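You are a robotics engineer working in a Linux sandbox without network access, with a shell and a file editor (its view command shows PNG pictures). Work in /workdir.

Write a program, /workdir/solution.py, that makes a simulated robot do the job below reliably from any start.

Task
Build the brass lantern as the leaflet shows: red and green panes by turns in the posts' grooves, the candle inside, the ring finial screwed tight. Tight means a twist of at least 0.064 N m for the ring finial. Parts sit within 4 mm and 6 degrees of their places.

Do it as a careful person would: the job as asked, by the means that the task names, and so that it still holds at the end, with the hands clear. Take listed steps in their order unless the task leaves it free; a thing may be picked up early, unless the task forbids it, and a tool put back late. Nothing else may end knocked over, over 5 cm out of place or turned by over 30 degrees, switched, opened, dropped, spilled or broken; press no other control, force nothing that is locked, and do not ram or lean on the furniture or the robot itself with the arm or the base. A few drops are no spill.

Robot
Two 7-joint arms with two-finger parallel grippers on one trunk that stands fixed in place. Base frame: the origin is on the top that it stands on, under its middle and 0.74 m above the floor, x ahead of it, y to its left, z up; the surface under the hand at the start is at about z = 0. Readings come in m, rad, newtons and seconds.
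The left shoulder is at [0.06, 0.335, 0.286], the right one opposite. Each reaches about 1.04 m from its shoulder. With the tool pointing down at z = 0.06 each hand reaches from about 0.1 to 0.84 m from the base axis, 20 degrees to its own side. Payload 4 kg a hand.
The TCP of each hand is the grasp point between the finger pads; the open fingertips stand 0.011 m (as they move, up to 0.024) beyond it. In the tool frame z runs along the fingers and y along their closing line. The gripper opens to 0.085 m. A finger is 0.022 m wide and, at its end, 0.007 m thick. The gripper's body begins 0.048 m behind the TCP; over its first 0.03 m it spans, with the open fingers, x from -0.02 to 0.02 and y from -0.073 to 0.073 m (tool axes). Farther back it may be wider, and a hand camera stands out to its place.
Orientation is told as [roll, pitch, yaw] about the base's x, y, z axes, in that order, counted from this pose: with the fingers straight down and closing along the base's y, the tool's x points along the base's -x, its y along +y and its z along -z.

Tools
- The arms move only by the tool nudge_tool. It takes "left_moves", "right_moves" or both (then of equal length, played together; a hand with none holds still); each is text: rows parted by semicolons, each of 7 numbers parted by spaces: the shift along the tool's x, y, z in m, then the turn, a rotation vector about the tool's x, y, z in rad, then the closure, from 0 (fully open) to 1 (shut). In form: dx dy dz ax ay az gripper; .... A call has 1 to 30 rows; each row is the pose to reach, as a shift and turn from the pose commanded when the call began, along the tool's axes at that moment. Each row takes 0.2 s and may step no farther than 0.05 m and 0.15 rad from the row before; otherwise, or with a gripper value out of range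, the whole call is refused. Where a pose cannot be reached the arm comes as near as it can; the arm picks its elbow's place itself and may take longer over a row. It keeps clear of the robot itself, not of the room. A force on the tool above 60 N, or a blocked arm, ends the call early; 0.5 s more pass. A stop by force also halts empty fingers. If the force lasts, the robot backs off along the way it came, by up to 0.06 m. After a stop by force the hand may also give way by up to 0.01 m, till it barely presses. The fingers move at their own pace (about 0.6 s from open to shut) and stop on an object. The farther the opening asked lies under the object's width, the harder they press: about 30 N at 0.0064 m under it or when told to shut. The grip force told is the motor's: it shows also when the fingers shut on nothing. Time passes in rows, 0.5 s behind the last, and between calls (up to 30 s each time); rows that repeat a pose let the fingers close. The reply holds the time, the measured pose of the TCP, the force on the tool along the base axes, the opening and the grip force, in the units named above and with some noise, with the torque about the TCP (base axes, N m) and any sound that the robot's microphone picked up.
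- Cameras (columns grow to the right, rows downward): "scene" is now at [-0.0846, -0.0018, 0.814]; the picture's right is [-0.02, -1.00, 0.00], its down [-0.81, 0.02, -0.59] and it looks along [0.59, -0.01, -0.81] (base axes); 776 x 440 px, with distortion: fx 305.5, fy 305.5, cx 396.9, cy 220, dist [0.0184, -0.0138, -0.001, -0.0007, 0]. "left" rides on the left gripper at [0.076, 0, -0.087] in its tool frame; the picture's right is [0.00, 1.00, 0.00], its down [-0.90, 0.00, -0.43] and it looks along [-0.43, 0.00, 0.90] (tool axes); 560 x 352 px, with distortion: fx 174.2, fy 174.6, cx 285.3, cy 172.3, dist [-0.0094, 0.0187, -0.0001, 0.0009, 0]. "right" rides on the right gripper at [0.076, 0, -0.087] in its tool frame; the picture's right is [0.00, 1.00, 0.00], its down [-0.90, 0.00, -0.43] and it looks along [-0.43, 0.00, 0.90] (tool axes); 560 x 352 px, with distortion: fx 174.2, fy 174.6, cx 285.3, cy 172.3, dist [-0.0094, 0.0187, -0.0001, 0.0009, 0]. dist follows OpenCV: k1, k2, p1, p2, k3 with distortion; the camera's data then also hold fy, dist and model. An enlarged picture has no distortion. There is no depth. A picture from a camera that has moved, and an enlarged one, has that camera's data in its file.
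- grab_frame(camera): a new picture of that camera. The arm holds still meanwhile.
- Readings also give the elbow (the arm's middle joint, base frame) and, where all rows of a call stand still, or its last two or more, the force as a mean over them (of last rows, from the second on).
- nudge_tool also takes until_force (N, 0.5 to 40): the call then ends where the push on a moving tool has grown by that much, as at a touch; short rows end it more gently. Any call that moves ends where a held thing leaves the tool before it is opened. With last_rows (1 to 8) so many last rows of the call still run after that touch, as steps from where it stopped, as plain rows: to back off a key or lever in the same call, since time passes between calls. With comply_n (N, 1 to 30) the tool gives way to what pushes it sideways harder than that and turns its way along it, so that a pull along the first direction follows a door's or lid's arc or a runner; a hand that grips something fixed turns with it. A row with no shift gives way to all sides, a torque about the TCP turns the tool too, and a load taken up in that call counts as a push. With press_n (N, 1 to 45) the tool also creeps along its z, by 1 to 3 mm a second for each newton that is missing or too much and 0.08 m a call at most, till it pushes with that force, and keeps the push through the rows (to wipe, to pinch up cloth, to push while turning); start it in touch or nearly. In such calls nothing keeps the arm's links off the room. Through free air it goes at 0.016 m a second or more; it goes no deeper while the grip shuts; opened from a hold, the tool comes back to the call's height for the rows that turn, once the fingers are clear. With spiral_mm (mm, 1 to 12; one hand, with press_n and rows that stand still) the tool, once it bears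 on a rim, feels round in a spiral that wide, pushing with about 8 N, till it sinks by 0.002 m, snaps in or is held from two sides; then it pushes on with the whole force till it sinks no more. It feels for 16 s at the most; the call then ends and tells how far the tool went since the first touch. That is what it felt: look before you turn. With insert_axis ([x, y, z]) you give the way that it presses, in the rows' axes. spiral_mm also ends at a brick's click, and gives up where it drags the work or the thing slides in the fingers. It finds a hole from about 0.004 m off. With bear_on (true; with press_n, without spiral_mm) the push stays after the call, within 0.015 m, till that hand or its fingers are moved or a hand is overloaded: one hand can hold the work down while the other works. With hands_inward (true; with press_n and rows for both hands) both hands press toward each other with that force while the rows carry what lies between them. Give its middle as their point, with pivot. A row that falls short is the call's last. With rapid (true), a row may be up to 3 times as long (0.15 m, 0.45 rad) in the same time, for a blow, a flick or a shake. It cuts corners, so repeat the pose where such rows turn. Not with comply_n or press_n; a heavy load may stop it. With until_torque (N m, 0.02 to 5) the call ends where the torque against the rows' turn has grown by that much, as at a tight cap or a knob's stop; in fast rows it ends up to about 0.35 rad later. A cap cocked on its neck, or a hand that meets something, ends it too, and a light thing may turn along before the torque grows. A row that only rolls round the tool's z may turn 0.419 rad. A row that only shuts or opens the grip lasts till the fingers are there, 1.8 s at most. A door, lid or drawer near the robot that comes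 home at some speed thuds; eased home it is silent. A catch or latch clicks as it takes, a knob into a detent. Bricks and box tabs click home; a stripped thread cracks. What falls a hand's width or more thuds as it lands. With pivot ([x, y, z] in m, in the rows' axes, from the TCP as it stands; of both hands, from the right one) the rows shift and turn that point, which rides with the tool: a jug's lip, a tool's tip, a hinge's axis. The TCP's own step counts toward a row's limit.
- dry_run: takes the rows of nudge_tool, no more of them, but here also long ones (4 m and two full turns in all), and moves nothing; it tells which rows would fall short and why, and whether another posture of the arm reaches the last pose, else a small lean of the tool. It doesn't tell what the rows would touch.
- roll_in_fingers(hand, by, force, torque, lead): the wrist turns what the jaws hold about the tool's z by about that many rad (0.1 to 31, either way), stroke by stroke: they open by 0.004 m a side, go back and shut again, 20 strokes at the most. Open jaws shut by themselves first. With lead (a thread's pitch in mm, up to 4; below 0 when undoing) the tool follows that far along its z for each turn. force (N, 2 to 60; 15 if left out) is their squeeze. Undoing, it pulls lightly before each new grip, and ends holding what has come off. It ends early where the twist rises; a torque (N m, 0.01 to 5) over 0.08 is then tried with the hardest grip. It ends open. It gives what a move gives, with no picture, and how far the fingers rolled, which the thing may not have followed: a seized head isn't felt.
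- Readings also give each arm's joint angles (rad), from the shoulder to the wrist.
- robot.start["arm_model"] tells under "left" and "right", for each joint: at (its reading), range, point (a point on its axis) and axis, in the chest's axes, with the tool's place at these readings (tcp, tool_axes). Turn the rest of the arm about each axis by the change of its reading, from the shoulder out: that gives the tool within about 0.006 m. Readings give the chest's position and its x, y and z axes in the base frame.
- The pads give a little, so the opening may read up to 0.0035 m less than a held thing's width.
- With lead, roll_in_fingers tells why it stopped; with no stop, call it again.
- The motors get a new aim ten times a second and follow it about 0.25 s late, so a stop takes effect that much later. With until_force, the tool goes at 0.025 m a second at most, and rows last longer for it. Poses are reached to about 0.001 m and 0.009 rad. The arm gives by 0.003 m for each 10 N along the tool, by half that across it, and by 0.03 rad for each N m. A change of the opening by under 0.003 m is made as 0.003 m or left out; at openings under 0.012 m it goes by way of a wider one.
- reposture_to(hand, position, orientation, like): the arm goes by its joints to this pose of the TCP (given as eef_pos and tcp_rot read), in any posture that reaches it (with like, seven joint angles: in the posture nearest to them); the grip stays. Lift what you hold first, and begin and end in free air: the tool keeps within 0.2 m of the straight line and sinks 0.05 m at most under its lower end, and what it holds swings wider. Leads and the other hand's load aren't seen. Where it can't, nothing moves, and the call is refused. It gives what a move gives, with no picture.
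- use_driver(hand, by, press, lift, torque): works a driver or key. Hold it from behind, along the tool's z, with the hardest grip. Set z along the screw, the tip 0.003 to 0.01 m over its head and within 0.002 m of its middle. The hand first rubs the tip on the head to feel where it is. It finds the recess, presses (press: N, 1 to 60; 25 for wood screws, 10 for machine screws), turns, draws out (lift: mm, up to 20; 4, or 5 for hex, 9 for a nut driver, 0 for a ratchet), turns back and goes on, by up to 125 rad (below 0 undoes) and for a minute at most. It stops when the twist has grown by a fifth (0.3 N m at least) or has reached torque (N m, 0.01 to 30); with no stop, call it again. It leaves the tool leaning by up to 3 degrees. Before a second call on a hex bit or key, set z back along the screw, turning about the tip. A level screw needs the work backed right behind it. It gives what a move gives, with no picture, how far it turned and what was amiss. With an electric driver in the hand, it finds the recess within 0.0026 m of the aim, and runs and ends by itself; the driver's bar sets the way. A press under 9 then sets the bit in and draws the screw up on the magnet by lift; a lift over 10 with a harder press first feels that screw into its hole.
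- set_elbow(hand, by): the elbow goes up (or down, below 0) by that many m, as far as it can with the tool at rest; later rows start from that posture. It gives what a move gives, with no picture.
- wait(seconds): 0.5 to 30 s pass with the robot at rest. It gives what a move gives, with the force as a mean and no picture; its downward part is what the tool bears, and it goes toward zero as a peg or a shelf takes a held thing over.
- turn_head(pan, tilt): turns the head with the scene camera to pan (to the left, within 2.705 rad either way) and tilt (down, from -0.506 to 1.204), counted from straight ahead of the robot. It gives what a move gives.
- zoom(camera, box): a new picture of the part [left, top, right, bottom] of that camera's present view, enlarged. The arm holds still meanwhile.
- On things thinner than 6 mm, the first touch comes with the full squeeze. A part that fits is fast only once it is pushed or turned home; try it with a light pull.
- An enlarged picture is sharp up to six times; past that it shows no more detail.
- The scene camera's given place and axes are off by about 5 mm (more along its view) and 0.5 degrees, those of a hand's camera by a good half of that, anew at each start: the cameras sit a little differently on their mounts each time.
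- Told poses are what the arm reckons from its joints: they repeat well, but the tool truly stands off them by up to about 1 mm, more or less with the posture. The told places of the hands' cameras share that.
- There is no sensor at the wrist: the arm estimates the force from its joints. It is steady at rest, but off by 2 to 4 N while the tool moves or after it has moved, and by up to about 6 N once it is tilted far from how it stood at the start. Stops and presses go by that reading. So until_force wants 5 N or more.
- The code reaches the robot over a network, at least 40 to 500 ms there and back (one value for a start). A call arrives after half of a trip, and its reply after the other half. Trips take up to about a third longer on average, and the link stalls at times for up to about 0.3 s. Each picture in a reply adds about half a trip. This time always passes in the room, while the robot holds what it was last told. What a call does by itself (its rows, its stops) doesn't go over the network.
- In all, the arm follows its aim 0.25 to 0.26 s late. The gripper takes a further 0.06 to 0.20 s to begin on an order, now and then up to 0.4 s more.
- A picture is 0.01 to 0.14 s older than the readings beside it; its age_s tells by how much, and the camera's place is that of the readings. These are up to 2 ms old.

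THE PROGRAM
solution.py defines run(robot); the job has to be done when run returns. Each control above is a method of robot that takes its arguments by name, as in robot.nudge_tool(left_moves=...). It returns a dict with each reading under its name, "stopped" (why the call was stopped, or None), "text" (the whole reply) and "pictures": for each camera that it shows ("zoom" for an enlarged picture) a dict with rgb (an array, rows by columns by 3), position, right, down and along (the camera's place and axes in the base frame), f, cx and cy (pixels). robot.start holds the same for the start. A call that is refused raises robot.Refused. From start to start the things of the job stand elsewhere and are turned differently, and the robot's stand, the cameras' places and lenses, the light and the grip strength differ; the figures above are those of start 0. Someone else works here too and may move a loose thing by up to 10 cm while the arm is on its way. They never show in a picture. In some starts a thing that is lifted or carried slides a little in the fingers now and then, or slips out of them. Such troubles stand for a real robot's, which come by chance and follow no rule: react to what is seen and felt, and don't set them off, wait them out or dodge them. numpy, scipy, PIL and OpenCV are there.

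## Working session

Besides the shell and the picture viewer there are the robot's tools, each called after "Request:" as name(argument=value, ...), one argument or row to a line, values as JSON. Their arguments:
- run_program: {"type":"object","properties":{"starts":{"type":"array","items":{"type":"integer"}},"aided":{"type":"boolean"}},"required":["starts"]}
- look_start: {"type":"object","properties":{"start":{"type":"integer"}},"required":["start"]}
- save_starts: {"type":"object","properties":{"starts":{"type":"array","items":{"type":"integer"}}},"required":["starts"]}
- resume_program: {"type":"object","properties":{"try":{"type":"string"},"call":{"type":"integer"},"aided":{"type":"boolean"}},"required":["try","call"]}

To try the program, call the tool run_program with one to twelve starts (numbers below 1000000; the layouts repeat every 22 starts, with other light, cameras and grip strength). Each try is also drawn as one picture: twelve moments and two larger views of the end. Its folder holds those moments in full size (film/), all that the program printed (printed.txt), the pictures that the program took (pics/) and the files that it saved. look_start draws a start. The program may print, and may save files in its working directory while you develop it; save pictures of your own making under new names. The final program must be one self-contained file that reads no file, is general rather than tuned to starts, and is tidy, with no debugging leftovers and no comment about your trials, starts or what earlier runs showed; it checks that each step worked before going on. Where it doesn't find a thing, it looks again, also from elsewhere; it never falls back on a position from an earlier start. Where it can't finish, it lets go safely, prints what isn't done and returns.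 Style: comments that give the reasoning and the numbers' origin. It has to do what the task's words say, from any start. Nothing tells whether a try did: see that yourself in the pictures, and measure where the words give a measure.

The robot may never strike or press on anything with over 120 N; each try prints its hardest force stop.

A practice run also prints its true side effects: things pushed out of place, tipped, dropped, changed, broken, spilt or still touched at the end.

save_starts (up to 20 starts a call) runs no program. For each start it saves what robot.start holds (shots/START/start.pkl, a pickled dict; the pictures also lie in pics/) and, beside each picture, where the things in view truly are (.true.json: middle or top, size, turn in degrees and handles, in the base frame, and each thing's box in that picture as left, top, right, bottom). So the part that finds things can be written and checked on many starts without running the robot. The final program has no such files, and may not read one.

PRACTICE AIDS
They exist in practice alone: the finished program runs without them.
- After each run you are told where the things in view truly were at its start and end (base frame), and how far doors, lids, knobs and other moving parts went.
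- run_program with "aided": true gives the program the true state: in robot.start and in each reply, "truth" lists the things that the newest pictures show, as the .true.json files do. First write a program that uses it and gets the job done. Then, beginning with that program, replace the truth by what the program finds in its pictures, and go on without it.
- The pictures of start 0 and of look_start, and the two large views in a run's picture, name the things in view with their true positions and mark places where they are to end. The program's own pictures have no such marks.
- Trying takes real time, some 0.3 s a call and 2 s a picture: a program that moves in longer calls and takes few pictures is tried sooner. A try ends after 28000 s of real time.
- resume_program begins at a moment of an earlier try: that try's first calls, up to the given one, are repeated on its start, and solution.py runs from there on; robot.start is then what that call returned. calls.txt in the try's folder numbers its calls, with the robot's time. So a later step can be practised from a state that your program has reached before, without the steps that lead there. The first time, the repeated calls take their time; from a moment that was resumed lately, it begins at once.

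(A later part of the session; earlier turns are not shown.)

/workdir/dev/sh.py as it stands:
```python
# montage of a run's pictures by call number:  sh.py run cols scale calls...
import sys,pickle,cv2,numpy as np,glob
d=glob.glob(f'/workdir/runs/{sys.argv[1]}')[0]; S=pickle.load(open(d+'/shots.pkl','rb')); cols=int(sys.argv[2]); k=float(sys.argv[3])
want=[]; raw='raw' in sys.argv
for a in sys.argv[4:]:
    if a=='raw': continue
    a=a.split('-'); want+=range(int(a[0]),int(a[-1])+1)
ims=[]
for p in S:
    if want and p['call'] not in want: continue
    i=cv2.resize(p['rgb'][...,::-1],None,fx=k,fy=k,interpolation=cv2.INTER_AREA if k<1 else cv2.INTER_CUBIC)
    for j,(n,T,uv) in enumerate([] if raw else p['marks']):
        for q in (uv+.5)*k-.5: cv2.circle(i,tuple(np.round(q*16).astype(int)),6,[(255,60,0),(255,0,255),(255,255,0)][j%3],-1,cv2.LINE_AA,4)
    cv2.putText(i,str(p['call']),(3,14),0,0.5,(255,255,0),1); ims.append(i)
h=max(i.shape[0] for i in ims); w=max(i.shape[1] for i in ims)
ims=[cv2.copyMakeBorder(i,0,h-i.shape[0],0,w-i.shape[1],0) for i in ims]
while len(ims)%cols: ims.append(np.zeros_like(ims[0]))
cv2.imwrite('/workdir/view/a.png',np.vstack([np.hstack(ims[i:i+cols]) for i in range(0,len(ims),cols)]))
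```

Request:
run_program(
  starts=[154,155,156,157,158,159,160,161,162,163,164,165],
)

```text
start 154: the program ran to its end; ended at 861 s after 339 calls; force stops 0; side effects: none; picture: runs/037_start154/film.png
truly, at the start (base frame, m): lantern base middle [0.514, 0.006, 0.013], turned 30.0 degrees; grooved post middle [0.45, -0.26, 0.067], turned 0.0 degrees; grooved post middle [0.45, -0.207, 0.067], turned 0.0 degrees; grooved post middle [0.45, -0.154, 0.067], turned 0.0 degrees; grooved post middle [0.506, -0.26, 0.067], turned 0.0 degrees; grooved post middle [0.506, -0.207, 0.067], turned 0.0 degrees; grooved post middle [0.506, -0.154, 0.067], turned 0.0 degrees; red pane middle [0.61, 0.181, 0.058], turned 85.0 degrees; green pane middle [0.54, 0.187, 0.058], turned 85.0 degrees; red pane middle [0.575, 0.184, 0.058], turned 85.0 degrees; green pane middle [0.471, 0.193, 0.058], turned 85.0 degrees; red pane middle [0.436, 0.196, 0.058], turned 85.0 degrees; green pane middle [0.506, 0.19, 0.058], turned 85.0 degrees; candle cup middle [0.553, -0.425, 0.014], turned 164.0 degrees; lantern candle middle [0.629, -0.242, 0.039], turned 143.0 degrees; lantern crown middle [0.427, 0.352, 0.021], turned -157.0 degrees
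truly, at the end (base frame, m): lantern base middle [0.514, 0.006, 0.013], turned 30.0 degrees; grooved post middle [0.566, 0.036, 0.071], turned 29.0 degrees; grooved post middle [0.514, 0.066, 0.071], turned 90.0 degrees; grooved post middle [0.566, -0.024, 0.071], turned -30.0 degrees; grooved post middle [0.462, 0.036, 0.071], turned 150.0 degrees; grooved post middle [0.514, -0.054, 0.071], turned -90.0 degrees; grooved post middle [0.462, -0.024, 0.071], turned -151.0 degrees; red pane middle [0.541, -0.04, 0.076], turned 30.0 degrees; green pane middle [0.567, 0.006, 0.076], turned 89.0 degrees; red pane middle [0.461, 0.006, 0.076], turned 90.0 degrees; green pane middle [0.487, 0.052, 0.076], turned 30.0 degrees; red pane middle [0.541, 0.052, 0.076], turned 150.0 degrees; green pane middle [0.488, -0.04, 0.076], turned 150.0 degrees; candle cup middle [0.514, 0.007, 0.026], turned -167.0 degrees; lantern candle middle [0.513, 0.007, 0.049], turned 173.0 degrees; lantern crown middle [0.514, 0.006, 0.134], turned -152.0 degrees
The lantern is built, and its finial is tight.

start 155: the program ran to its end; ended at 974 s after 370 calls; force stops 0; side effects: none; picture: runs/037_start155/film.png
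truly, at the start (base frame, m): lantern base middle [0.544, -0.047, 0.013], turned -153.0 degrees; grooved post middle [0.451, -0.31, 0.067], turned 0.0 degrees; grooved post middle [0.451, -0.257, 0.067], turned 0.0 degrees; grooved post middle [0.451, -0.204, 0.067], turned 0.0 degrees; grooved post middle [0.507, -0.31, 0.067], turned 0.0 degrees; grooved post middle [0.507, -0.257, 0.067], turned 0.0 degrees; grooved post middle [0.507, -0.204, 0.067], turned 0.0 degrees; red pane middle [0.604, 0.124, 0.058], turned 76.0 degrees; green pane middle [0.536, 0.14, 0.058], turned 76.0 degrees; red pane middle [0.57, 0.132, 0.058], turned 76.0 degrees; green pane middle [0.468, 0.157, 0.058], turned 76.0 degrees; red pane middle [0.434, 0.165, 0.058], turned 76.0 degrees; green pane middle [0.502, 0.149, 0.058], turned 76.0 degrees; candle cup middle [0.678, -0.426, 0.014], turned 152.0 degrees; lantern candle middle [0.611, -0.289, 0.039], turned 56.0 degrees; lantern crown middle [0.588, 0.345, 0.022], turned 177.0 degrees
truly, at the end (base frame, m): lantern base middle [0.544, -0.047, 0.013], turned -153.0 degrees; grooved post middle [0.598, -0.02, 0.071], turned 26.0 degrees; grooved post middle [0.548, 0.012, 0.071], turned 86.0 degrees; grooved post middle [0.594, -0.08, 0.071], turned -33.0 degrees; grooved post middle [0.494, -0.015, 0.071], turned 147.0 degrees; grooved post middle [0.541, -0.107, 0.071], turned -94.0 degrees; grooved post middle [0.491, -0.074, 0.071], turned -154.0 degrees; red pane middle [0.568, -0.095, 0.076], turned 27.0 degrees; green pane middle [0.598, -0.05, 0.076], turned 87.0 degrees; red pane middle [0.491, -0.045, 0.076], turned 87.0 degrees; green pane middle [0.52, 0.0, 0.076], turned 27.0 degrees; red pane middle [0.573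, -0.003, 0.076], turned 146.0 degrees; green pane middle [0.515, -0.092, 0.076], turned 146.0 degrees; candle cup middle [0.544, -0.048, 0.026], turned 177.0 degrees; lantern candle middle [0.544, -0.048, 0.049], turned 82.0 degrees; lantern crown middle [0.544, -0.047, 0.134], turned 145.0 degrees
Trouble: the finial slipped out of the fingers.
Trouble: the roof slipped out of the fingers.
The lantern is built, and its finial is tight.

start 156: the program ran to its end; ended at 1126 s after 424 calls; force stops 0; side effects: none; picture: runs/037_start156/film.png
truly, at the start (base frame, m): lantern base middle [0.567, 0.034, 0.013], turned -18.0 degrees; grooved post middle [0.447, -0.271, 0.067], turned -2.0 degrees; grooved post middle [0.448, -0.218, 0.067], turned -2.0 degrees; grooved post middle [0.45, -0.165, 0.067], turned -2.0 degrees; grooved post middle [0.503, -0.273, 0.067], turned -2.0 degrees; grooved post middle [0.504, -0.22, 0.067], turned -2.0 degrees; grooved post middle [0.506, -0.167, 0.067], turned -2.0 degrees; red pane middle [0.618, 0.233, 0.058], turned 102.0 degrees; green pane middle [0.549, 0.219, 0.058], turned 102.0 degrees; red pane middle [0.584, 0.226, 0.058], turned 102.0 degrees; green pane middle [0.481, 0.205, 0.058], turned 102.0 degrees; red pane middle [0.447, 0.198, 0.058], turned 102.0 degrees; green pane middle [0.515, 0.212, 0.058], turned 102.0 degrees; candle cup middle [0.57, -0.4, 0.022], turned -163.0 degrees; lantern candle middle [0.616, -0.252, 0.039], turned -1.0 degrees; lantern crown middle [0.436, 0.34, 0.022], turned 130.0 degrees
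truly, at the end (base frame, m): lantern base middle [0.567, 0.034, 0.013], turned -18.0 degrees; grooved post middle [0.624, 0.016, 0.071], turned -18.0 degrees; grooved post middle [0.555, 0.092, 0.071], turned 101.0 degrees; grooved post middle [0.612, 0.074, 0.071], turned 41.0 degrees; grooved post middle [0.58, -0.025, 0.071], turned -79.0 degrees; grooved post middle [0.523, -0.006, 0.071], turned -138.0 degrees; grooved post middle [0.51, 0.052, 0.071], turned 162.0 degrees; red pane middle [0.603, -0.006, 0.076], turned 42.0 degrees; green pane middle [0.551, -0.017, 0.076], turned 162.0 degrees; red pane middle [0.515, 0.022, 0.076], turned 103.0 degrees; green pane middle [0.619, 0.045, 0.076], turned 101.0 degrees; red pane middle [0.583, 0.085, 0.076], turned 161.0 degrees; green pane middle [0.532, 0.073, 0.076], turned -138.0 degrees; candle cup middle [0.568, 0.034, 0.026], turned -136.0 degrees; lantern candle middle [0.568, 0.035, 0.049], turned 10.0 degrees; lantern crown middle [0.567, 0.034, 0.134], turned 161.0 degrees
Trouble: the post slipped out of the fingers.
Trouble: the green pane slipped out of the fingers.
Trouble: the green pane slipped out of the fingers.
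Trouble: the crown slipped out of the fingers.
The lantern is built, and its finial is tight.

start 157: the program ran to its end; ended at 1017 s after 403 calls; force stops 0; side effects: none; picture: runs/037_start157/film.png
truly, at the start (base frame, m): lantern base middle [0.453, -0.001, 0.013], turned 2.0 degrees; grooved post middle [0.451, -0.26, 0.067], turned 0.0 degrees; grooved post middle [0.451, -0.207, 0.067], turned 0.0 degrees; grooved post middle [0.45, -0.154, 0.067], turned 0.0 degrees; grooved post middle [0.507, -0.26, 0.067], turned 0.0 degrees; grooved post middle [0.507, -0.207, 0.067], turned 0.0 degrees; grooved post middle [0.506, -0.154, 0.067], turned 0.0 degrees; red pane middle [0.62, 0.201, 0.058], turned 91.0 degrees; green pane middle [0.55, 0.201, 0.058], turned 91.0 degrees; red pane middle [0.585, 0.201, 0.058], turned 91.0 degrees; green pane middle [0.48, 0.2, 0.058], turned 91.0 degrees; red pane middle [0.445, 0.2, 0.058], turned 91.0 degrees; green pane middle [0.515, 0.2, 0.058], turned 91.0 degrees; candle cup middle [0.677, -0.401, 0.014], turned -135.0 degrees; lantern candle middle [0.626, -0.302, 0.039], turned -27.0 degrees; lantern crown middle [0.591, 0.383, 0.021], turned 43.0 degrees
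truly, at the end (base frame, m): lantern base middle [0.453, -0.001, 0.013], turned 2.0 degrees; grooved post middle [0.481, 0.051, 0.071], turned 61.0 degrees; grooved post middle [0.513, 0.0, 0.071], turned 1.0 degrees; grooved post middle [0.421, 0.05, 0.071], turned 121.0 degrees; grooved post middle [0.484, -0.052, 0.071], turned -59.0 degrees; grooved post middle [0.393, -0.003, 0.071], turned -179.0 degrees; grooved post middle [0.425, -0.054, 0.071], turned -118.0 degrees; red pane middle [0.454, -0.054, 0.076], turned -178.0 degrees; green pane middle [0.5, -0.026, 0.076], turned -119.0 degrees; red pane middle [0.406, 0.024, 0.076], turned 61.0 degrees; green pane middle [0.451, 0.052, 0.076], turned -178.0 degrees; red pane middle [0.498, 0.027, 0.076], turned 121.0 degrees; green pane middle [0.407, -0.029, 0.076], turned 122.0 degrees; candle cup middle [0.452, -0.001, 0.026], turned -133.0 degrees; lantern candle middle [0.451, -0.001, 0.049], turned -25.0 degrees; lantern crown middle [0.453, -0.001, 0.134], turned 0.0 degrees
Trouble: the green pane slipped out of the fingers.
Trouble: the finial slipped out of the fingers.
The lantern is built, and its finial is tight.

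start 158: the program ran to its end; ended at 816 s after 335 calls; force stops 0; side effects: none; picture: runs/037_start158/film.png
truly, at the start (base frame, m): lantern base middle [0.502, 0.061, 0.013], turned -71.0 degrees; grooved post middle [0.451, -0.21, 0.067], turned 0.0 degrees; grooved post middle [0.45, -0.157, 0.067], turned 0.0 degrees; grooved post middle [0.45, -0.104, 0.067], turned 0.0 degrees; grooved post middle [0.507, -0.21, 0.067], turned 0.0 degrees; grooved post middle [0.506, -0.157, 0.067], turned 0.0 degrees; grooved post middle [0.506, -0.104, 0.067], turned 0.0 degrees; red pane middle [0.617, 0.24, 0.058], turned 90.0 degrees; green pane middle [0.547, 0.24, 0.058], turned 90.0 degrees; red pane middle [0.582, 0.24, 0.058], turned 90.0 degrees; green pane middle [0.477, 0.24, 0.058], turned 90.0 degrees; red pane middle [0.442, 0.24, 0.058], turned 90.0 degrees; green pane middle [0.512, 0.24, 0.058], turned 90.0 degrees; candle cup middle [0.679, -0.307, 0.014], turned 76.0 degrees; lantern candle middle [0.604, -0.221, 0.039], turned 37.0 degrees; lantern crown middle [0.57, 0.423, 0.022], turned 41.0 degrees
truly, at the end (base frame, m): lantern base middle [0.502, 0.061, 0.013], turned -71.0 degrees; grooved post middle [0.541, 0.106, 0.071], turned 48.0 degrees; grooved post middle [0.561, 0.05, 0.071], turned -11.0 degrees; grooved post middle [0.483, 0.118, 0.071], turned 108.0 degrees; grooved post middle [0.522, 0.004, 0.071], turned -72.0 degrees; grooved post middle [0.443, 0.072, 0.071], turned 169.0 degrees; grooved post middle [0.463, 0.016, 0.071], turned -131.0 degrees; red pane middle [0.542, 0.026, 0.076], turned 49.0 degrees; green pane middle [0.552, 0.079, 0.076], turned 109.0 degrees; red pane middle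 [0.452, 0.043, 0.076], turned -71.0 degrees; green pane middle [0.462, 0.096, 0.076], turned 49.0 degrees; red pane middle [0.512, 0.113, 0.076], turned 168.0 degrees; green pane middle [0.492, 0.009, 0.076], turned 169.0 degrees; candle cup middle [0.503, 0.062, 0.026], turned 95.0 degrees; lantern candle middle [0.503, 0.062, 0.049], turned 56.0 degrees; lantern crown middle [0.502, 0.061, 0.134], turned 47.0 degrees
The lantern is built, and its finial is tight.

start 159: the program ran to its end; ended at 1119 s after 505 calls; force stops 0; side effects: none; picture: runs/037_start159/film.png
truly, at the start (base frame, m): lantern base middle [0.525, -0.027, 0.013], turned 30.0 degrees; grooved post middle [0.451, -0.31, 0.067], turned 0.0 degrees; grooved post middle [0.451, -0.257, 0.067], turned 0.0 degrees; grooved post middle [0.451, -0.204, 0.067], turned 0.0 degrees; grooved post middle [0.507, -0.31, 0.067], turned 0.0 degrees; grooved post middle [0.507, -0.257, 0.067], turned 0.0 degrees; grooved post middle [0.507, -0.204, 0.067], turned 0.0 degrees; red pane middle [0.613, 0.136, 0.058], turned 86.0 degrees; green pane middle [0.543, 0.141, 0.058], turned 86.0 degrees; red pane middle [0.578, 0.139, 0.058], turned 86.0 degrees; green pane middle [0.473, 0.145, 0.058], turned 86.0 degrees; red pane middle [0.438, 0.147, 0.058], turned 86.0 degrees; green pane middle [0.508, 0.143, 0.058], turned 86.0 degrees; candle cup middle [0.651, -0.378, 0.019], turned -81.0 degrees; lantern candle middle [0.68, -0.299, 0.01], turned 90.0 degrees; lantern crown middle [0.45, 0.325, 0.02], turned -172.0 degrees
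truly, at the end (base frame, m): lantern base middle [0.525, -0.027, 0.013], turned 30.0 degrees; grooved post middle [0.578, 0.002, 0.072], turned 30.0 degrees; grooved post middle [0.526, 0.032, 0.072], turned 91.0 degrees; grooved post middle [0.473, -0.058, 0.072], turned -151.0 degrees; grooved post middle [0.577, -0.058, 0.071], turned -31.0 degrees; grooved post middle [0.475, 0.001, 0.072], turned 149.0 degrees; grooved post middle [0.525, -0.088, 0.072], turned -90.0 degrees; red pane middle [0.552, -0.074, 0.076], turned 31.0 degrees; green pane middle [0.579, -0.028, 0.076], turned 88.0 degrees; red pane middle [0.473, -0.029, 0.076], turned 88.0 degrees; green pane middle [0.5, 0.018, 0.076], turned 31.0 degrees; red pane middle [0.553, 0.018, 0.076], turned 151.0 degrees; green pane middle [0.498, -0.075, 0.076], turned 149.0 degrees; candle cup middle [0.525, -0.026, 0.026], turned -74.0 degrees; lantern candle middle [0.525, -0.026, 0.049], turned -72.0 degrees; lantern crown middle [0.419, 0.044, 0.027], turned -133.0 degrees
Trouble: the post slipped out of the fingers.
Trouble: the crown slipped out of the fingers.
Trouble: the crown is not where it was seen.
Trouble: the crown is not where it was seen.
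Trouble: the crown is not where it was seen.
Trouble: the crown is not where it was seen.
Trouble: the crown is not where it was seen.
Trouble: the crown is not where it was seen.
Trouble: the crown is not where it was seen.
Trouble: the crown is not where it was seen.
Trouble: the crown is not where it was seen.
Trouble: the crown is not where it was seen.
Trouble: the crown is not where it was seen.
Not done. Not in place: 1 x crown, 1 x roof, 1 x finial.

start 160: the program ran to its end; ended at 1081 s after 427 calls; force stops 0; side effects: none; picture: runs/037_start160/film.png
truly, at the start (base frame, m): lantern base middle [0.576, 0.072, 0.013], turned -168.0 degrees; grooved post middle [0.45, -0.21, 0.067], turned 0.0 degrees; grooved post middle [0.45, -0.157, 0.067], turned 0.0 degrees; grooved post middle [0.45, -0.104, 0.067], turned 0.0 degrees; grooved post middle [0.506, -0.21, 0.067], turned 0.0 degrees; grooved post middle [0.506, -0.157, 0.067], turned 0.0 degrees; grooved post middle [0.506, -0.104, 0.067], turned 0.0 degrees; red pane middle [0.613, 0.236, 0.058], turned 88.0 degrees; green pane middle [0.543, 0.238, 0.058], turned 88.0 degrees; red pane middle [0.578, 0.237, 0.058], turned 88.0 degrees; green pane middle [0.473, 0.241, 0.058], turned 88.0 degrees; red pane middle [0.438, 0.242, 0.058], turned 88.0 degrees; green pane middle [0.508, 0.239, 0.058], turned 88.0 degrees; candle cup middle [0.633, -0.28, 0.022], turned -152.0 degrees; lantern candle middle [0.572, -0.202, 0.039], turned -143.0 degrees; lantern crown middle [0.627, 0.391, 0.022], turned -140.0 degrees
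truly, at the end (base frame, m): lantern base middle [0.576, 0.072, 0.013], turned -168.0 degrees; grooved post middle [0.616, 0.027, 0.071], turned -49.0 degrees; grooved post middle [0.594, 0.129, 0.071], turned 72.0 degrees; grooved post middle [0.634, 0.084, 0.071], turned 12.0 degrees; grooved post middle [0.536, 0.116, 0.071], turned 131.0 degrees; grooved post middle [0.558, 0.015, 0.071], turned -108.0 degrees; grooved post middle [0.518, 0.059, 0.071], turned -167.0 degrees; red pane middle [0.525, 0.088, 0.076], turned 72.0 degrees; green pane middle [0.627, 0.055, 0.076], turned 72.0 degrees; red pane middle [0.615, 0.108, 0.076], turned 132.0 degrees; green pane middle [0.565, 0.124, 0.076], turned -169.0 degrees; red pane middle [0.587, 0.02, 0.076], turned -168.0 degrees; green pane middle [0.537, 0.036, 0.076], turned 132.0 degrees; candle cup middle [0.577, 0.072, 0.026], turned -140.0 degrees; lantern candle middle [0.577, 0.072, 0.049], turned -130.0 degrees; lantern crown middle [0.576, 0.072, 0.134], turned -170.0 degrees
Trouble: the finial slipped out of the fingers.
Trouble: the post slipped out of the fingers.
Trouble: the post had to be moved to a freer place.
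Trouble: the red pane slipped out of the fingers.
The lantern is built, and its finial is tight.

start 161: the program ran to its end; ended at 827 s after 346 calls; force stops 0; side effects: none; picture: runs/037_start161/film.png
truly, at the start (base frame, m): lantern base middle [0.48, 0.001, 0.013], turned -142.0 degrees; grooved post middle [0.451, -0.26, 0.067], turned 0.0 degrees; grooved post middle [0.451, -0.207, 0.067], turned 0.0 degrees; grooved post middle [0.45, -0.154, 0.067], turned 0.0 degrees; grooved post middle [0.507, -0.26, 0.067], turned 0.0 degrees; grooved post middle [0.507, -0.207, 0.067], turned 0.0 degrees; grooved post middle [0.506, -0.154, 0.067], turned 0.0 degrees; red pane middle [0.617, 0.19, 0.058], turned 90.0 degrees; green pane middle [0.547, 0.19, 0.058], turned 90.0 degrees; red pane middle [0.582, 0.19, 0.058], turned 90.0 degrees; green pane middle [0.477, 0.19, 0.058], turned 90.0 degrees; red pane middle [0.442, 0.19, 0.058], turned 90.0 degrees; green pane middle [0.512, 0.19, 0.058], turned 90.0 degrees; candle cup middle [0.506, -0.424, 0.014], turned 150.0 degrees; lantern candle middle [0.652, -0.289, 0.031], turned 1.0 degrees; lantern crown middle [0.603, 0.32, 0.022], turned -97.0 degrees
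truly, at the end (base frame, m): lantern base middle [0.48, 0.001, 0.013], turned -142.0 degrees; grooved post middle [0.528, 0.037, 0.071], turned 37.0 degrees; grooved post middle [0.473, 0.06, 0.071], turned 97.0 degrees; grooved post middle [0.536, -0.022, 0.071], turned -23.0 degrees; grooved post middle [0.425, 0.023, 0.071], turned 157.0 degrees; grooved post middle [0.488, -0.059, 0.071], turned -83.0 degrees; grooved post middle [0.433, -0.036, 0.071], turned -143.0 degrees; red pane middle [0.428, -0.007, 0.076], turned 97.0 degrees; green pane middle [0.533, 0.008, 0.076], turned 97.0 degrees; red pane middle [0.512, -0.042, 0.076], turned 37.0 degrees; green pane middle [0.448, 0.043, 0.076], turned 37.0 degrees; red pane middle [0.501, 0.05, 0.076], turned 157.0 degrees; green pane middle [0.46, -0.049, 0.076], turned 157.0 degrees; candle cup middle [0.481, 0.0, 0.026], turned -157.0 degrees; lantern candle middle [0.481, 0.0, 0.049], turned 9.0 degrees; lantern crown middle [0.48, 0.001, 0.134], turned -84.0 degrees
The lantern is built, and its finial is tight.

start 162: the program ran to its end; ended at 811 s after 345 calls; force stops 0; side effects: none; picture: runs/037_start162/film.png
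truly, at the start (base frame, m): lantern base middle [0.572, 0.062, 0.013], turned 117.0 degrees; grooved post middle [0.45, -0.21, 0.067], turned 0.0 degrees; grooved post middle [0.45, -0.157, 0.067], turned 0.0 degrees; grooved post middle [0.45, -0.104, 0.067], turned 0.0 degrees; grooved post middle [0.506, -0.21, 0.067], turned 0.0 degrees; grooved post middle [0.506, -0.157, 0.067], turned 0.0 degrees; grooved post middle [0.506, -0.104, 0.067], turned 0.0 degrees; red pane middle [0.62, 0.244, 0.058], turned 89.0 degrees; green pane middle [0.55, 0.245, 0.058], turned 89.0 degrees; red pane middle [0.585, 0.244, 0.058], turned 89.0 degrees; green pane middle [0.48, 0.245, 0.058], turned 89.0 degrees; red pane middle [0.445, 0.246, 0.058], turned 89.0 degrees; green pane middle [0.515, 0.245, 0.058], turned 89.0 degrees; candle cup middle [0.687, -0.357, 0.014], turned 28.0 degrees; lantern candle middle [0.595, -0.23, 0.039], turned 90.0 degrees; lantern crown middle [0.585, 0.426, 0.022], turned 151.0 degrees
truly, at the end (base frame, m): lantern base middle [0.572, 0.062, 0.013], turned 116.0 degrees; grooved post middle [0.546, 0.116, 0.071], turned 116.0 degrees; grooved post middle [0.632, 0.059, 0.071], turned -4.0 degrees; grooved post middle [0.605, 0.112, 0.071], turned 56.0 degrees; grooved post middle [0.599, 0.009, 0.071], turned -64.0 degrees; grooved post middle [0.513, 0.066, 0.071], turned 176.0 degrees; grooved post middle [0.539, 0.013, 0.071], turned -124.0 degrees; red pane middle [0.525, 0.039, 0.076], turned 116.0 degrees; green pane middle [0.62, 0.086, 0.076], turned 116.0 degrees; red pane middle [0.617, 0.033, 0.076], turned 56.0 degrees; green pane middle [0.528, 0.091, 0.076], turned 56.0 degrees; red pane middle [0.576, 0.115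, 0.076], turned 176.0 degrees; green pane middle [0.569, 0.009, 0.076], turned 176.0 degrees; candle cup middle [0.573, 0.063, 0.026], turned 54.0 degrees; lantern candle middle [0.573, 0.063, 0.049], turned 116.0 degrees; lantern crown middle [0.572, 0.062, 0.134], turned 115.0 degrees
The lantern is built, and its finial is tight.

start 163: the program ran to its end; ended at 613 s after 313 calls; force stops 0; side effects: lantern dome on the floor; lantern finial on the floor; picture: runs/037_start163/film.png
truly, at the start (base frame, m): lantern base middle [0.424, -0.001, 0.013], turned 31.0 degrees; grooved post middle [0.401, -0.26, 0.067], turned 0.0 degrees; grooved post middle [0.401, -0.207, 0.067], turned 0.0 degrees; grooved post middle [0.4, -0.154, 0.067], turned 0.0 degrees; grooved post middle [0.457, -0.26, 0.067], turned 0.0 degrees; grooved post middle [0.457, -0.207, 0.067], turned 0.0 degrees; grooved post middle [0.456, -0.154, 0.067], turned 0.0 degrees; red pane middle [0.567, 0.237, 0.058], turned 91.0 degrees; green pane middle [0.497, 0.236, 0.058], turned 91.0 degrees; red pane middle [0.532, 0.237, 0.058], turned 91.0 degrees; green pane middle [0.427, 0.235, 0.058], turned 91.0 degrees; red pane middle [0.392, 0.235, 0.058], turned 91.0 degrees; green pane middle [0.462, 0.236, 0.058], turned 91.0 degrees; candle cup middle [0.533, -0.423, 0.014], turned -172.0 degrees; lantern candle middle [0.52, -0.237, 0.039], turned -168.0 degrees; lantern crown middle [0.547, 0.401, 0.022], turned -72.0 degrees
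truly, at the end (base frame, m): lantern base middle [0.424, -0.001, 0.013], turned 31.0 degrees; grooved post middle [0.401, -0.258, 0.059], turned -8.0 degrees; grooved post middle [0.493, 0.019, 0.094], turned 42.0 degrees; grooved post middle [0.459, 0.059, 0.098], turned 42.0 degrees; grooved post middle [0.57, 0.015, 0.083], turned 42.0 degrees; grooved post middle [0.535, 0.055, 0.088], turned 42.0 degrees; grooved post middle [0.501, 0.095, 0.093], turned 42.0 degrees; red pane middle [0.562, 0.24, 0.058], turned 91.0 degrees; green pane middle [0.496, 0.236, 0.058], turned 91.0 degrees; red pane middle [0.531, 0.237, 0.058], turned 91.0 degrees; green pane middle [0.426, 0.235, 0.058], turned 91.0 degrees; red pane middle [0.391, 0.235, 0.058], turned 91.0 degrees; green pane middle [0.461, 0.236, 0.058], turned 91.0 degrees; candle cup middle [0.423, -0.002, 0.032], turned -150.0 degrees; lantern candle middle [0.438, 0.008, 0.046], turned -151.0 degrees; lantern crown middle [0.547, 0.401, 0.022], turned -72.0 degrees
Trouble: the finial slipped out of the fingers.
Trouble: the base is not where it was.
Trouble: the cup is not where it was seen.
Trouble: the cup is not where it was seen.
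Trouble: the cup is not where it was seen.
Trouble: the cup is not where it was seen.
Trouble: the cup is not where it was seen.
Trouble: the cup is not where it was seen.
Trouble: the cup is not where it was seen.
Trouble: the cup is not where it was seen.
Trouble: the cup is not where it was seen.
Trouble: the cup is not where it was seen.
Trouble: the cup is not where it was seen.
Not done. Not in place: 1 x cup, 6 x post, 3 x red pane, 3 x green pane, 1 x crown, 1 x roof, 1 x finial.

start 164: the program ran to its end; ended at 1034 s after 423 calls; force stops 0; side effects: none; picture: runs/037_start164/film.png
truly, at the start (base frame, m): lantern base middle [0.505, 0.116, 0.013], turned -103.0 degrees; grooved post middle [0.45, -0.16, 0.067], turned 0.0 degrees; grooved post middle [0.45, -0.107, 0.067], turned 0.0 degrees; grooved post middle [0.45, -0.054, 0.067], turned 0.0 degrees; grooved post middle [0.506, -0.16, 0.067], turned 0.0 degrees; grooved post middle [0.506, -0.107, 0.067], turned 0.0 degrees; grooved post middle [0.506, -0.054, 0.067], turned 0.0 degrees; red pane middle [0.609, 0.295, 0.058], turned 92.0 degrees; green pane middle [0.539, 0.292, 0.058], turned 92.0 degrees; red pane middle [0.574, 0.294, 0.058], turned 92.0 degrees; green pane middle [0.469, 0.289, 0.058], turned 92.0 degrees; red pane middle [0.434, 0.288, 0.058], turned 92.0 degrees; green pane middle [0.504, 0.291, 0.058], turned 92.0 degrees; candle cup middle [0.67, -0.269, 0.014], turned 26.0 degrees; lantern candle middle [0.564, -0.209, 0.039], turned 19.0 degrees; lantern crown middle [0.638, 0.403, 0.021], turned -1.0 degrees
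truly, at the end (base frame, m): lantern base middle [0.505, 0.116, 0.013], turned -103.0 degrees; grooved post middle [0.448, 0.098, 0.071], turned -164.0 degrees; grooved post middle [0.563, 0.133, 0.071], turned 16.0 degrees; grooved post middle [0.549, 0.074, 0.071], turned -44.0 degrees; grooved post middle [0.492, 0.057, 0.071], turned -104.0 degrees; grooved post middle [0.519, 0.174, 0.071], turned 76.0 degrees; grooved post middle [0.462, 0.157, 0.071], turned 136.0 degrees; red pane middle [0.521, 0.065, 0.076], turned -164.0 degrees; green pane middle [0.469, 0.076, 0.076], turned 137.0 degrees; red pane middle [0.453, 0.128, 0.076], turned 77.0 degrees; green pane middle [0.489, 0.167, 0.076], turned -164.0 degrees; red pane middle [0.542, 0.155, 0.076], turned 136.0 degrees; green pane middle [0.557, 0.103, 0.076], turned -104.0 degrees; candle cup middle [0.505, 0.115, 0.026], turned 43.0 degrees; lantern candle middle [0.505, 0.115, 0.049], turned 35.0 degrees; lantern crown middle [0.505, 0.116, 0.134], turned -45.0 degrees
Trouble: the post slipped out of the fingers.
Trouble: the post slipped out of the fingers.
Trouble: the green pane slipped out of the fingers.
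The lantern is built, and its finial is tight.

start 165: the program ran to its end; ended at 1088 s after 413 calls; force stops 0; side effects: none; picture: runs/037_start165/film.png
truly, at the start (base frame, m): lantern base middle [0.478, 0.017, 0.013], turned 124.0 degrees; grooved post middle [0.401, -0.26, 0.067], turned 0.0 degrees; grooved post middle [0.401, -0.207, 0.067], turned 0.0 degrees; grooved post middle [0.4, -0.154, 0.067], turned 0.0 degrees; grooved post middle [0.457, -0.26, 0.067], turned 0.0 degrees; grooved post middle [0.457, -0.207, 0.067], turned 0.0 degrees; grooved post middle [0.456, -0.154, 0.067], turned 0.0 degrees; red pane middle [0.569, 0.209, 0.058], turned 88.0 degrees; green pane middle [0.499, 0.211, 0.058], turned 88.0 degrees; red pane middle [0.534, 0.21, 0.058], turned 88.0 degrees; green pane middle [0.429, 0.214, 0.058], turned 88.0 degrees; red pane middle [0.394, 0.215, 0.058], turned 88.0 degrees; green pane middle [0.464, 0.213, 0.058], turned 88.0 degrees; candle cup middle [0.427, -0.426, 0.014], turned -40.0 degrees; lantern candle middle [0.518, -0.265, 0.039], turned 148.0 degrees; lantern crown middle [0.529, 0.399, 0.022], turned -53.0 degrees
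truly, at the end (base frame, m): lantern base middle [0.478, 0.017, 0.013], turned 124.0 degrees; grooved post middle [0.504, 0.071, 0.071], turned 65.0 degrees; grooved post middle [0.452, -0.037, 0.072], turned -116.0 degrees; grooved post middle [0.418, 0.012, 0.071], turned -176.0 degrees; grooved post middle [0.538, 0.021, 0.071], turned 3.0 degrees; grooved post middle [0.444, 0.066, 0.071], turned 124.0 degrees; grooved post middle [0.511, -0.033, 0.071], turned -56.0 degrees; red pane middle [0.429, 0.04, 0.076], turned 65.0 degrees; green pane middle [0.526, -0.006, 0.076], turned 63.0 degrees; red pane middle [0.482, -0.036, 0.076], turned 4.0 degrees; green pane middle [0.474, 0.07, 0.076], turned -175.0 degrees; red pane middle [0.522, 0.047, 0.076], turned -55.0 degrees; green pane middle [0.434, -0.014, 0.076], turned 125.0 degrees; candle cup middle [0.478, 0.016, 0.026], turned -6.0 degrees; lantern candle middle [0.478, 0.016, 0.049], turned 152.0 degrees; lantern crown middle [0.478, 0.017, 0.134], turned -58.0 degrees
Trouble: the red pane slipped out of the fingers.
Trouble: the red pane is not where it was seen.
Trouble: the red pane slipped out of the fingers.
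The lantern is built, and its finial is tight.
```

View /workdir/runs/037_start163/film.png

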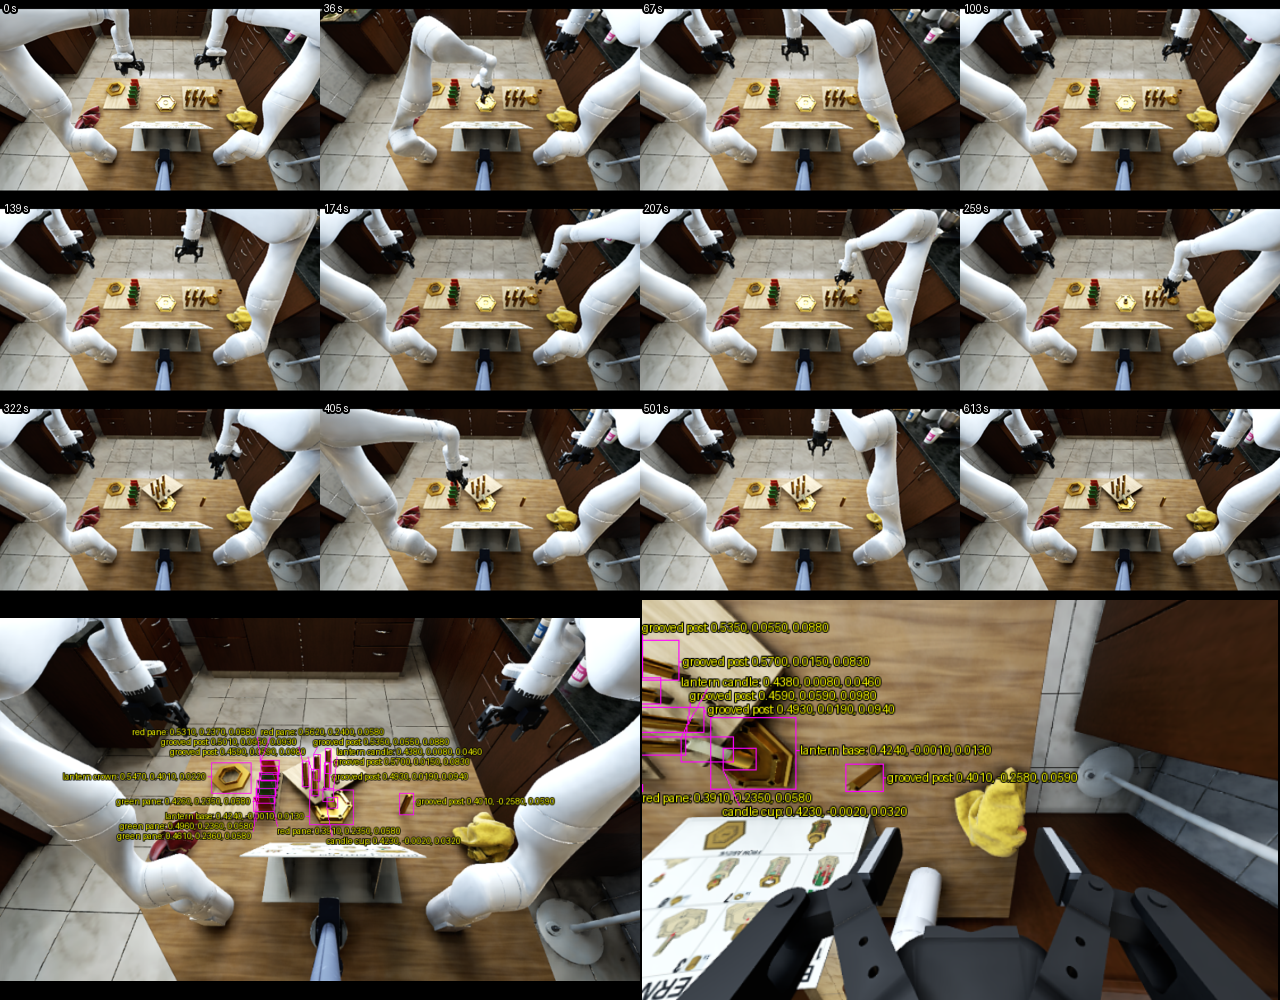

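```bash
cd /workdir; cat dev/lg.sh; W=190 dev/lg.sh 037_start163 20 110 | head -90
```

```text
#!/bin/bash
# lg.sh RUN [from-call to-call]
awk -v a=${2:-0} -v b=${3:-99999} '{c=substr($1,2)+0; if (c>=a && c<=b) print}' /workdir/runs/$1/log.txt | grep "${P:-TROUBLE\|miss\|not fed\|put first\|\] top\|bears\|fallen\|\] way\|pushed\|DROP\|RESCUED\|Trace\|Error\|end real\|DONE}" | cut -c1-${W:-170}
[57 129] TROUBLE the finial slipped out of the fingers
```

```bash
cd /workdir; P='.' W=200 dev/lg.sh 037_start163 96 135 | head -60; ls runs/037_start163; sed -n 108,135p runs/037_start163/calls.txt | cut -c1-260
```

```text
[96 211] believe cup 0.87 tint 1.0 [ 531.8 -424.2    0.4] y-0.1 t3.8 [0.02 0.06 1.  ]
[97 214]    . nudge r [ 0.5326 -0.4231  0.0734] F [-1.1, 0.3, -0.2] M [-0.15, -0.03, 0.4] w 0.0509 q7 0.283  
[98 214] believe cup 0.69 tint 0.94 [ 532.4 -422.4   -0.1] y-0.1 t0.1 [ 0. -0.  1.]
[99 215]    . nudge r [ 0.533  -0.4244  0.0651] F [-0.4, -0.5, 0.3] M [-0.04, 0.0, 0.41] w 0.0504 q7 0.283  
[100 218]    . nudge r [ 0.5322 -0.4237  0.0361] F [-0.1, 0.6, -0.1] M [-0.14, -0.08, 0.17] w 0.0504 q7 0.26  
[101 219]    . nudge r [ 0.5323 -0.4237  0.0363] F [-0.3, 0.7, 0.1] M [-0.15, -0.08, 0.18] w 0.0295 q7 0.26  
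[101 219] gripped 0.0295 [ 532.1 -422.3   36.3] y14.9 t179.7
[102 224]    . nudge r [ 0.4242 -0.      0.0713] F [-1.1, 3.3, -1.2] M [-0.45, -0.22, 0.16] w 0.0295 q7 -0.25  
[103 224] held 0.66 [0.6 0.2 0.3] [-0.   0.1 -0. ]
[103 224] held 0.67 [0.7 0.3 0.3] [-0.1  0.5  0. ]
[103 224] see base 0.59 top [ 0.2 -0.4 -0. ] [0. 0. 0.]
[104 226]    . nudge r [ 0.4241 -0.0018  0.0646] F [-1.1, 2.9, 0.2] M [-0.57, -0.16, 0.19] w 0.0295 q7 -0.257  
[105 228]    . nudge r [ 0.4239 -0.0023  0.0483] F [-2.0, 1.9, 0.3] M [-0.47, -0.31, 0.22] w 0.0295 q7 -0.265 stopped in row 10 (right hand): the force on the tool changed by as much as was asked; the
[105 228] put cup [ 0.  -0.6 -0. ]
[106 230]    . nudge r [ 0.4239 -0.0023  0.0483] F [-1.8, 2.1, -0.2] M [-0.46, -0.31, 0.23] w 0.0516 q7 -0.265  
[107 231]    . nudge r [ 0.4241 -0.0005  0.0957] F [-0.6, 1.3, -0.4] M [-0.41, -0.33, 0.25] w 0.0516 q7 -0.236  
[108 231] see cup 0.63 top [ 0.1 -0.6  0.3] [ 0.4 -0.1  0. ]
[108 231] STATE candle
[109 235]    . nudge r [ 0.4386 -0.2365  0.1893] F [-1.3, -0.3, 0.8] M [0.08, -0.1, 0.1] w 0.0415 q7 -0.339  
[110 235] believe candle 0.87 tint 1.0 [ 520.2 -235.9   10.1] y-0.0 t0.4 [-0.   -0.01  1.  ]
[111 237]    . nudge r [ 0.5202 -0.2377  0.1162] F [-3.6, 0.2, 1.0] M [-0.05, -0.65, 0.13] w 0.0415 q7 -0.346  
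[112 237] believe candle 0.76 tint 0.73 [ 519.7 -236.5    8.9] y-0.0 t0.3 [ 0.01 -0.    1.  ]
[113 239]    . nudge r [ 0.5201 -0.2382  0.103 ] F [-0.1, 1.5, -0.9] M [-0.31, -0.09, 0.13] w 0.0415 q7 -0.34  
[114 242]    . nudge r [ 0.5206 -0.2377  0.0727] F [0.8, 2.1, 1.0] M [-0.39, 0.11, 0.25] w 0.0415 q7 -0.349  
[115 243]    . nudge r [ 0.5206 -0.2377  0.0727] F [0.8, 2.1, 1.0] M [-0.39, 0.12, 0.25] w 0.0204 q7 -0.349  
[115 243] gripped 0.0204 [ 520.4 -236.3   72.7] y-0.0 t179.6
[116 246]    . nudge r [ 0.4251 -0.0014  0.1195] F [-1.1, 0.8, 0.4] M [-0.29, 0.04, 0.29] w 0.0204 q7 -0.435  
[117 246] held 0.73 [-0.1  0.3 -0.3] [-0.2  0.1 -0. ]
[117 246] held 0.74 [-0.1  0.3 -0.4] [-0.3  0.3  0. ]
[117 246] see cup 0.54 top [-0.5  0.3  0.2] [0.5 0.6 0. ]
[118 248]    . nudge r [ 0.4239 -0.0023  0.1115] F [0.0, 0.1, 0.9] M [-0.05, 0.0, 0.24] w 0.0204 q7 -0.442  
[119 252]    . nudge r [ 0.4239 -0.0013  0.0827] F [-3.3, 1.9, 0.6] M [-0.49, -0.25, 0.13] w 0.0204 q7 -0.443 stopped in row 15 (right hand): the force on the tool changed by as much as was asked; the
[119 252] put candle [-0.2  0.3  1. ]
[120 253]    . nudge r [ 0.424  -0.0012  0.0826] F [-3.0, 2.1, -0.3] M [-0.46, -0.26, 0.13] w 0.0425 q7 -0.443  
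[121 255]    . nudge r [ 0.4242 -0.0012  0.135 ] F [-0.8, 0.6, -0.4] M [-0.17, -0.15, 0.07] w 0.0425 q7 -0.426  
[122 255] see candle 0.79 top [-0.2  0.9  1.4] [ 0.1 -0.2 -0. ]
[122 255] STATE post
[123 259]    . nudge r [ 0.3974 -0.2631  0.171 ] F [-1.6, -0.9, 0.5] M [0.04, -0.28, 0.11] w 0.0343 q7 -1.384  
[124 259] leaning 0.49 0.5 [-0. -0.  1.] [-0.   -0.01  1.  ]
[124 259] believe post 0.56 tint 0.89 [ 402.  -259.1    8.8] y-8.5 t0.3 [-0. -0.  1.]
[125 265]    . nudge r [ 0.4011 -0.2608  0.1557] F [-1.6, 1.4, 1.3] M [-0.17, -0.3, 0.3] w 0.0343 q7 0.965  
[126 267]    . nudge r [ 0.3999 -0.2609  0.1254] F [-0.8, -1.5, 0.4] M [0.18, -0.23, 0.26] w 0.0343 q7 0.925  
[127 268]    . nudge r [ 0.4002 -0.2607  0.1257] F [-0.3, -0.4, 0.5] M [0.12, -0.39, 0.33] w 0.0163 q7 0.927  
[127 268] gripped 0.0163 [ 400.  -259.3  125.7] y81.9 t179.8
[128 272]    . nudge r [0.4849 0.0376 0.1839] F [4.3, 6.3, 35.4] M [0.03, -0.02, 0.1] w 0.0156 q7 1.052  
[129 272] held 0.38 [-0.2  0.4  0.1] [ 0.3 -0.  -0. ]
[129 272] held 0.55 [-3.8  0.4  3.7] [ 0.6 -1.8  0.3]
[129 272] see base 0.3 top [-0.2  0.3  0. ] [0.  0.  0.3]
[129 272] TROUBLE the base is not where it was
[130 274]    . nudge r [0.4846 0.0377 0.1839] F [4.3, 6.4, 35.3] M [0.0, -0.01, 0.07] w 0.0156 q7 1.052  {'heard': 'thud'}
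[131 277]    . nudge r [ 0.3938 -0.267   0.1497] F [-0.7, 2.5, -0.3] M [-0.53, -0.15, 0.28] w 0.0156 q7 0.998  
[132 283]    . nudge r [ 0.4008 -0.2575  0.1176] F [-0.4, 1.5, -0.4] M [-0.31, -0.08, 0.29] w 0.0156 q7 0.941  
[132 283] set down [ 401.9 -259.2   -3.2] y-8.4 t0.3
[133 285]    . nudge r [ 0.4009 -0.2575  0.1177] F [-0.3, 1.5, -0.1] M [-0.31, -0.07, 0.3] w 0.0305 q7 0.941  
[134 286]    . nudge r [ 0.3997 -0.2583  0.1579] F [-2.7, -1.0, -0.8] M [0.13, -0.28, 0.18] w 0.0307 q7 1.009  
[135 289]    . nudge r [ 0.3654 -0.0012  0.2295] F [-1.3, 0.6, 0.3] M [-0.22, -0.29, 0.29] w 0.0847 q7 -0.904  
calls.txt
film
film.png
log.txt
pics
printed.txt
shots.pkl
solution.py
states.pkl
108 231.4 s zoom
109 234.7 s nudge_tool
110 235.0 s zoom
111 237.2 s nudge_tool
112 237.5 s zoom
113 239.1 s nudge_tool
114 241.5 s nudge_tool
115 242.7 s nudge_tool
116 246.1 s nudge_tool
117 246.4 s zoom
118 248.0 s nudge_tool
119 251.8 s nudge_tool
120 253.2 s nudge_tool
121 254.6 s nudge_tool
122 254.9 s zoom
123 259.2 s nudge_tool
124 259.5 s zoom
125 264.7 s nudge_tool
126 266.9 s nudge_tool
127 268.3 s nudge_tool
128 272.0 s nudge_tool
129 272.3 s zoom
130 273.8 s nudge_tool
131 277.2 s nudge_tool
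132 283.4 s nudge_tool
133 284.7 s nudge_tool
134 285.7 s nudge_tool
135 289.1 s nudge_tool
```

```bash
cd /workdir; P='.' W=180 dev/lg.sh 037_start163 48 95 | grep -v '\. nudge' | head -50; grep -n "HOLDER\|^POST\|^ROD" dev/src/b_shapes.py; grep -n -A22 "^def draw_post" dev/src/b_shapes.py; python3 dev/sh.py 037_start163 2 1 124 129
```

```text
[49 112] believe finial 0.67 tint 0.99 [ 542.3 -196.5   22.6] y-47.3 t89.1 [-0.67  0.75  0.02]
[51 115] believe finial 0.7 tint 0.98 [ 542.7 -196.9   22. ] y132.1 t91.2 [-0.67  0.75 -0.02]
[51 115] plan 4.55 False [ 516.4 -371.1   21.9] y161.6 t90.0 stand 0.2
[52 115]    T ['every row is in reach']
[56 127] gripped 0.0276 [ 532.2 -178.    38.4] y131.8 t163.2
[57 129] TROUBLE the finial slipped out of the fingers
[60 135] see base 0.6 top [ 0.1  0.4 -0. ] [-0.  -0.  -0.1]
[64 140] survey finial [(0.63, '[ 535.9 -180.3    4. ] y45.0 t0.0')]
[66 144] believe finial 0.68 tint 0.99 [ 547.8 -192.7   22.4] y-49.3 t89.2 [-0.67  0.74  0.01]
[68 147] believe finial 0.7 tint 0.99 [ 547.8 -192.7   22.2] y-52.6 t89.7 [-0.67  0.74  0.  ]
[68 147] plan 4.1 False [ 550.3 -375.5   21.9] y-175.9 t90.0 stand 0.2
[69 147]    T ['every row is in reach']
[73 158] gripped 0.0276 [ 538.2 -174.5   39.8] y-47.7 t162.8
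[75 166] set down [ 550.  -375.5   22.7] y157.3 t90.0
[79 174] believe finial 0.72 tint 1.0 [ 552.2 -376.5   22.6] y-23.1 t89.6 [0.39 0.92 0.01]
[81 177] believe finial 0.7 tint 1.0 [ 552.2 -376.6   22.1] y-22.9 t90.1 [ 0.39  0.92 -0.  ]
[81 177] plan 0.08 True [ 558. -267.    8.] y-67.5 t0.0 stand 0.2
[82 177]    T ['every row is in reach']
[86 188] gripped 0.0276 [ 562.1 -352.4   35.3] y67.1 t154.9
[88 196] set down [ 558.1 -267.5    8. ] y-67.5 t0.2
[92 204] believe finial 0.81 tint 0.9 [ 556.7 -267.     8.3] y0.0 t3.2 [ 0.05 -0.02  1.  ]
[94 207] believe finial 0.67 tint 0.96 [ 558.  -268.1    7.8] y-0.0 t0.9 [0.   0.02 1.  ]
[94 207] STATE cup
292:ROD, MOUTH, HOLDER, WRIST = draw_rod(), draw_mouth(), draw_holder(), draw_wrist()
159:def draw_post():
160-    """The flat back faces +x, the two grooves lie 60 degrees to either side of -x."""
161-    s = Shape("post")
162-    half = np.array([(6.45, 2.05), (1.5, 6.8), (-1.65, 12.2), (-2.55, 11.5), (0.55, 6.25),
163-                     (-5.75, 2.75), (-8.7, 8.0), (-9.6, 7.4), (-6.75, 2.2)])
164-    section = np.vstack([half, half[::-1] * (1, -1)])
165-    s.loops(level(section, 117), step=0.8)
166-    s.loops(level(section, 13), rectangle(4.5, 4.5, 1), step=1.5)
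167-    s.lines(rectangle(4.5, 4.5, 1), rectangle(4.5, 4.5, 13))
168-    upright = section[[0, 2, 7, 10, 15, 17]]
169-    s.lines(level(upright, 13), level(upright, 117), step=5)
170-    for piece in ([0, 1, 4, 5, 8, 9, 12, 13, 16, 17], [1, 2, 3, 4], [5, 6, 7, 8],
171-                  [9, 10, 11, 12], [13, 14, 15, 16]):
172-        s.solid([level(section[piece], 13), level(section[piece], 117)])
173-    s.solid([rectangle(4.5, 4.5, 0), rectangle(4.5, 4.5, 13)])
174-    return s
175-
176-
177-def draw_rod():
178-    """A post as it looks from afar, whichever way it faces."""
179-    s = Shape("post", step=4, period=0)
180-    s.circle(9.5, 117)
181-    s.barrel(9.5, 13, 117)
```

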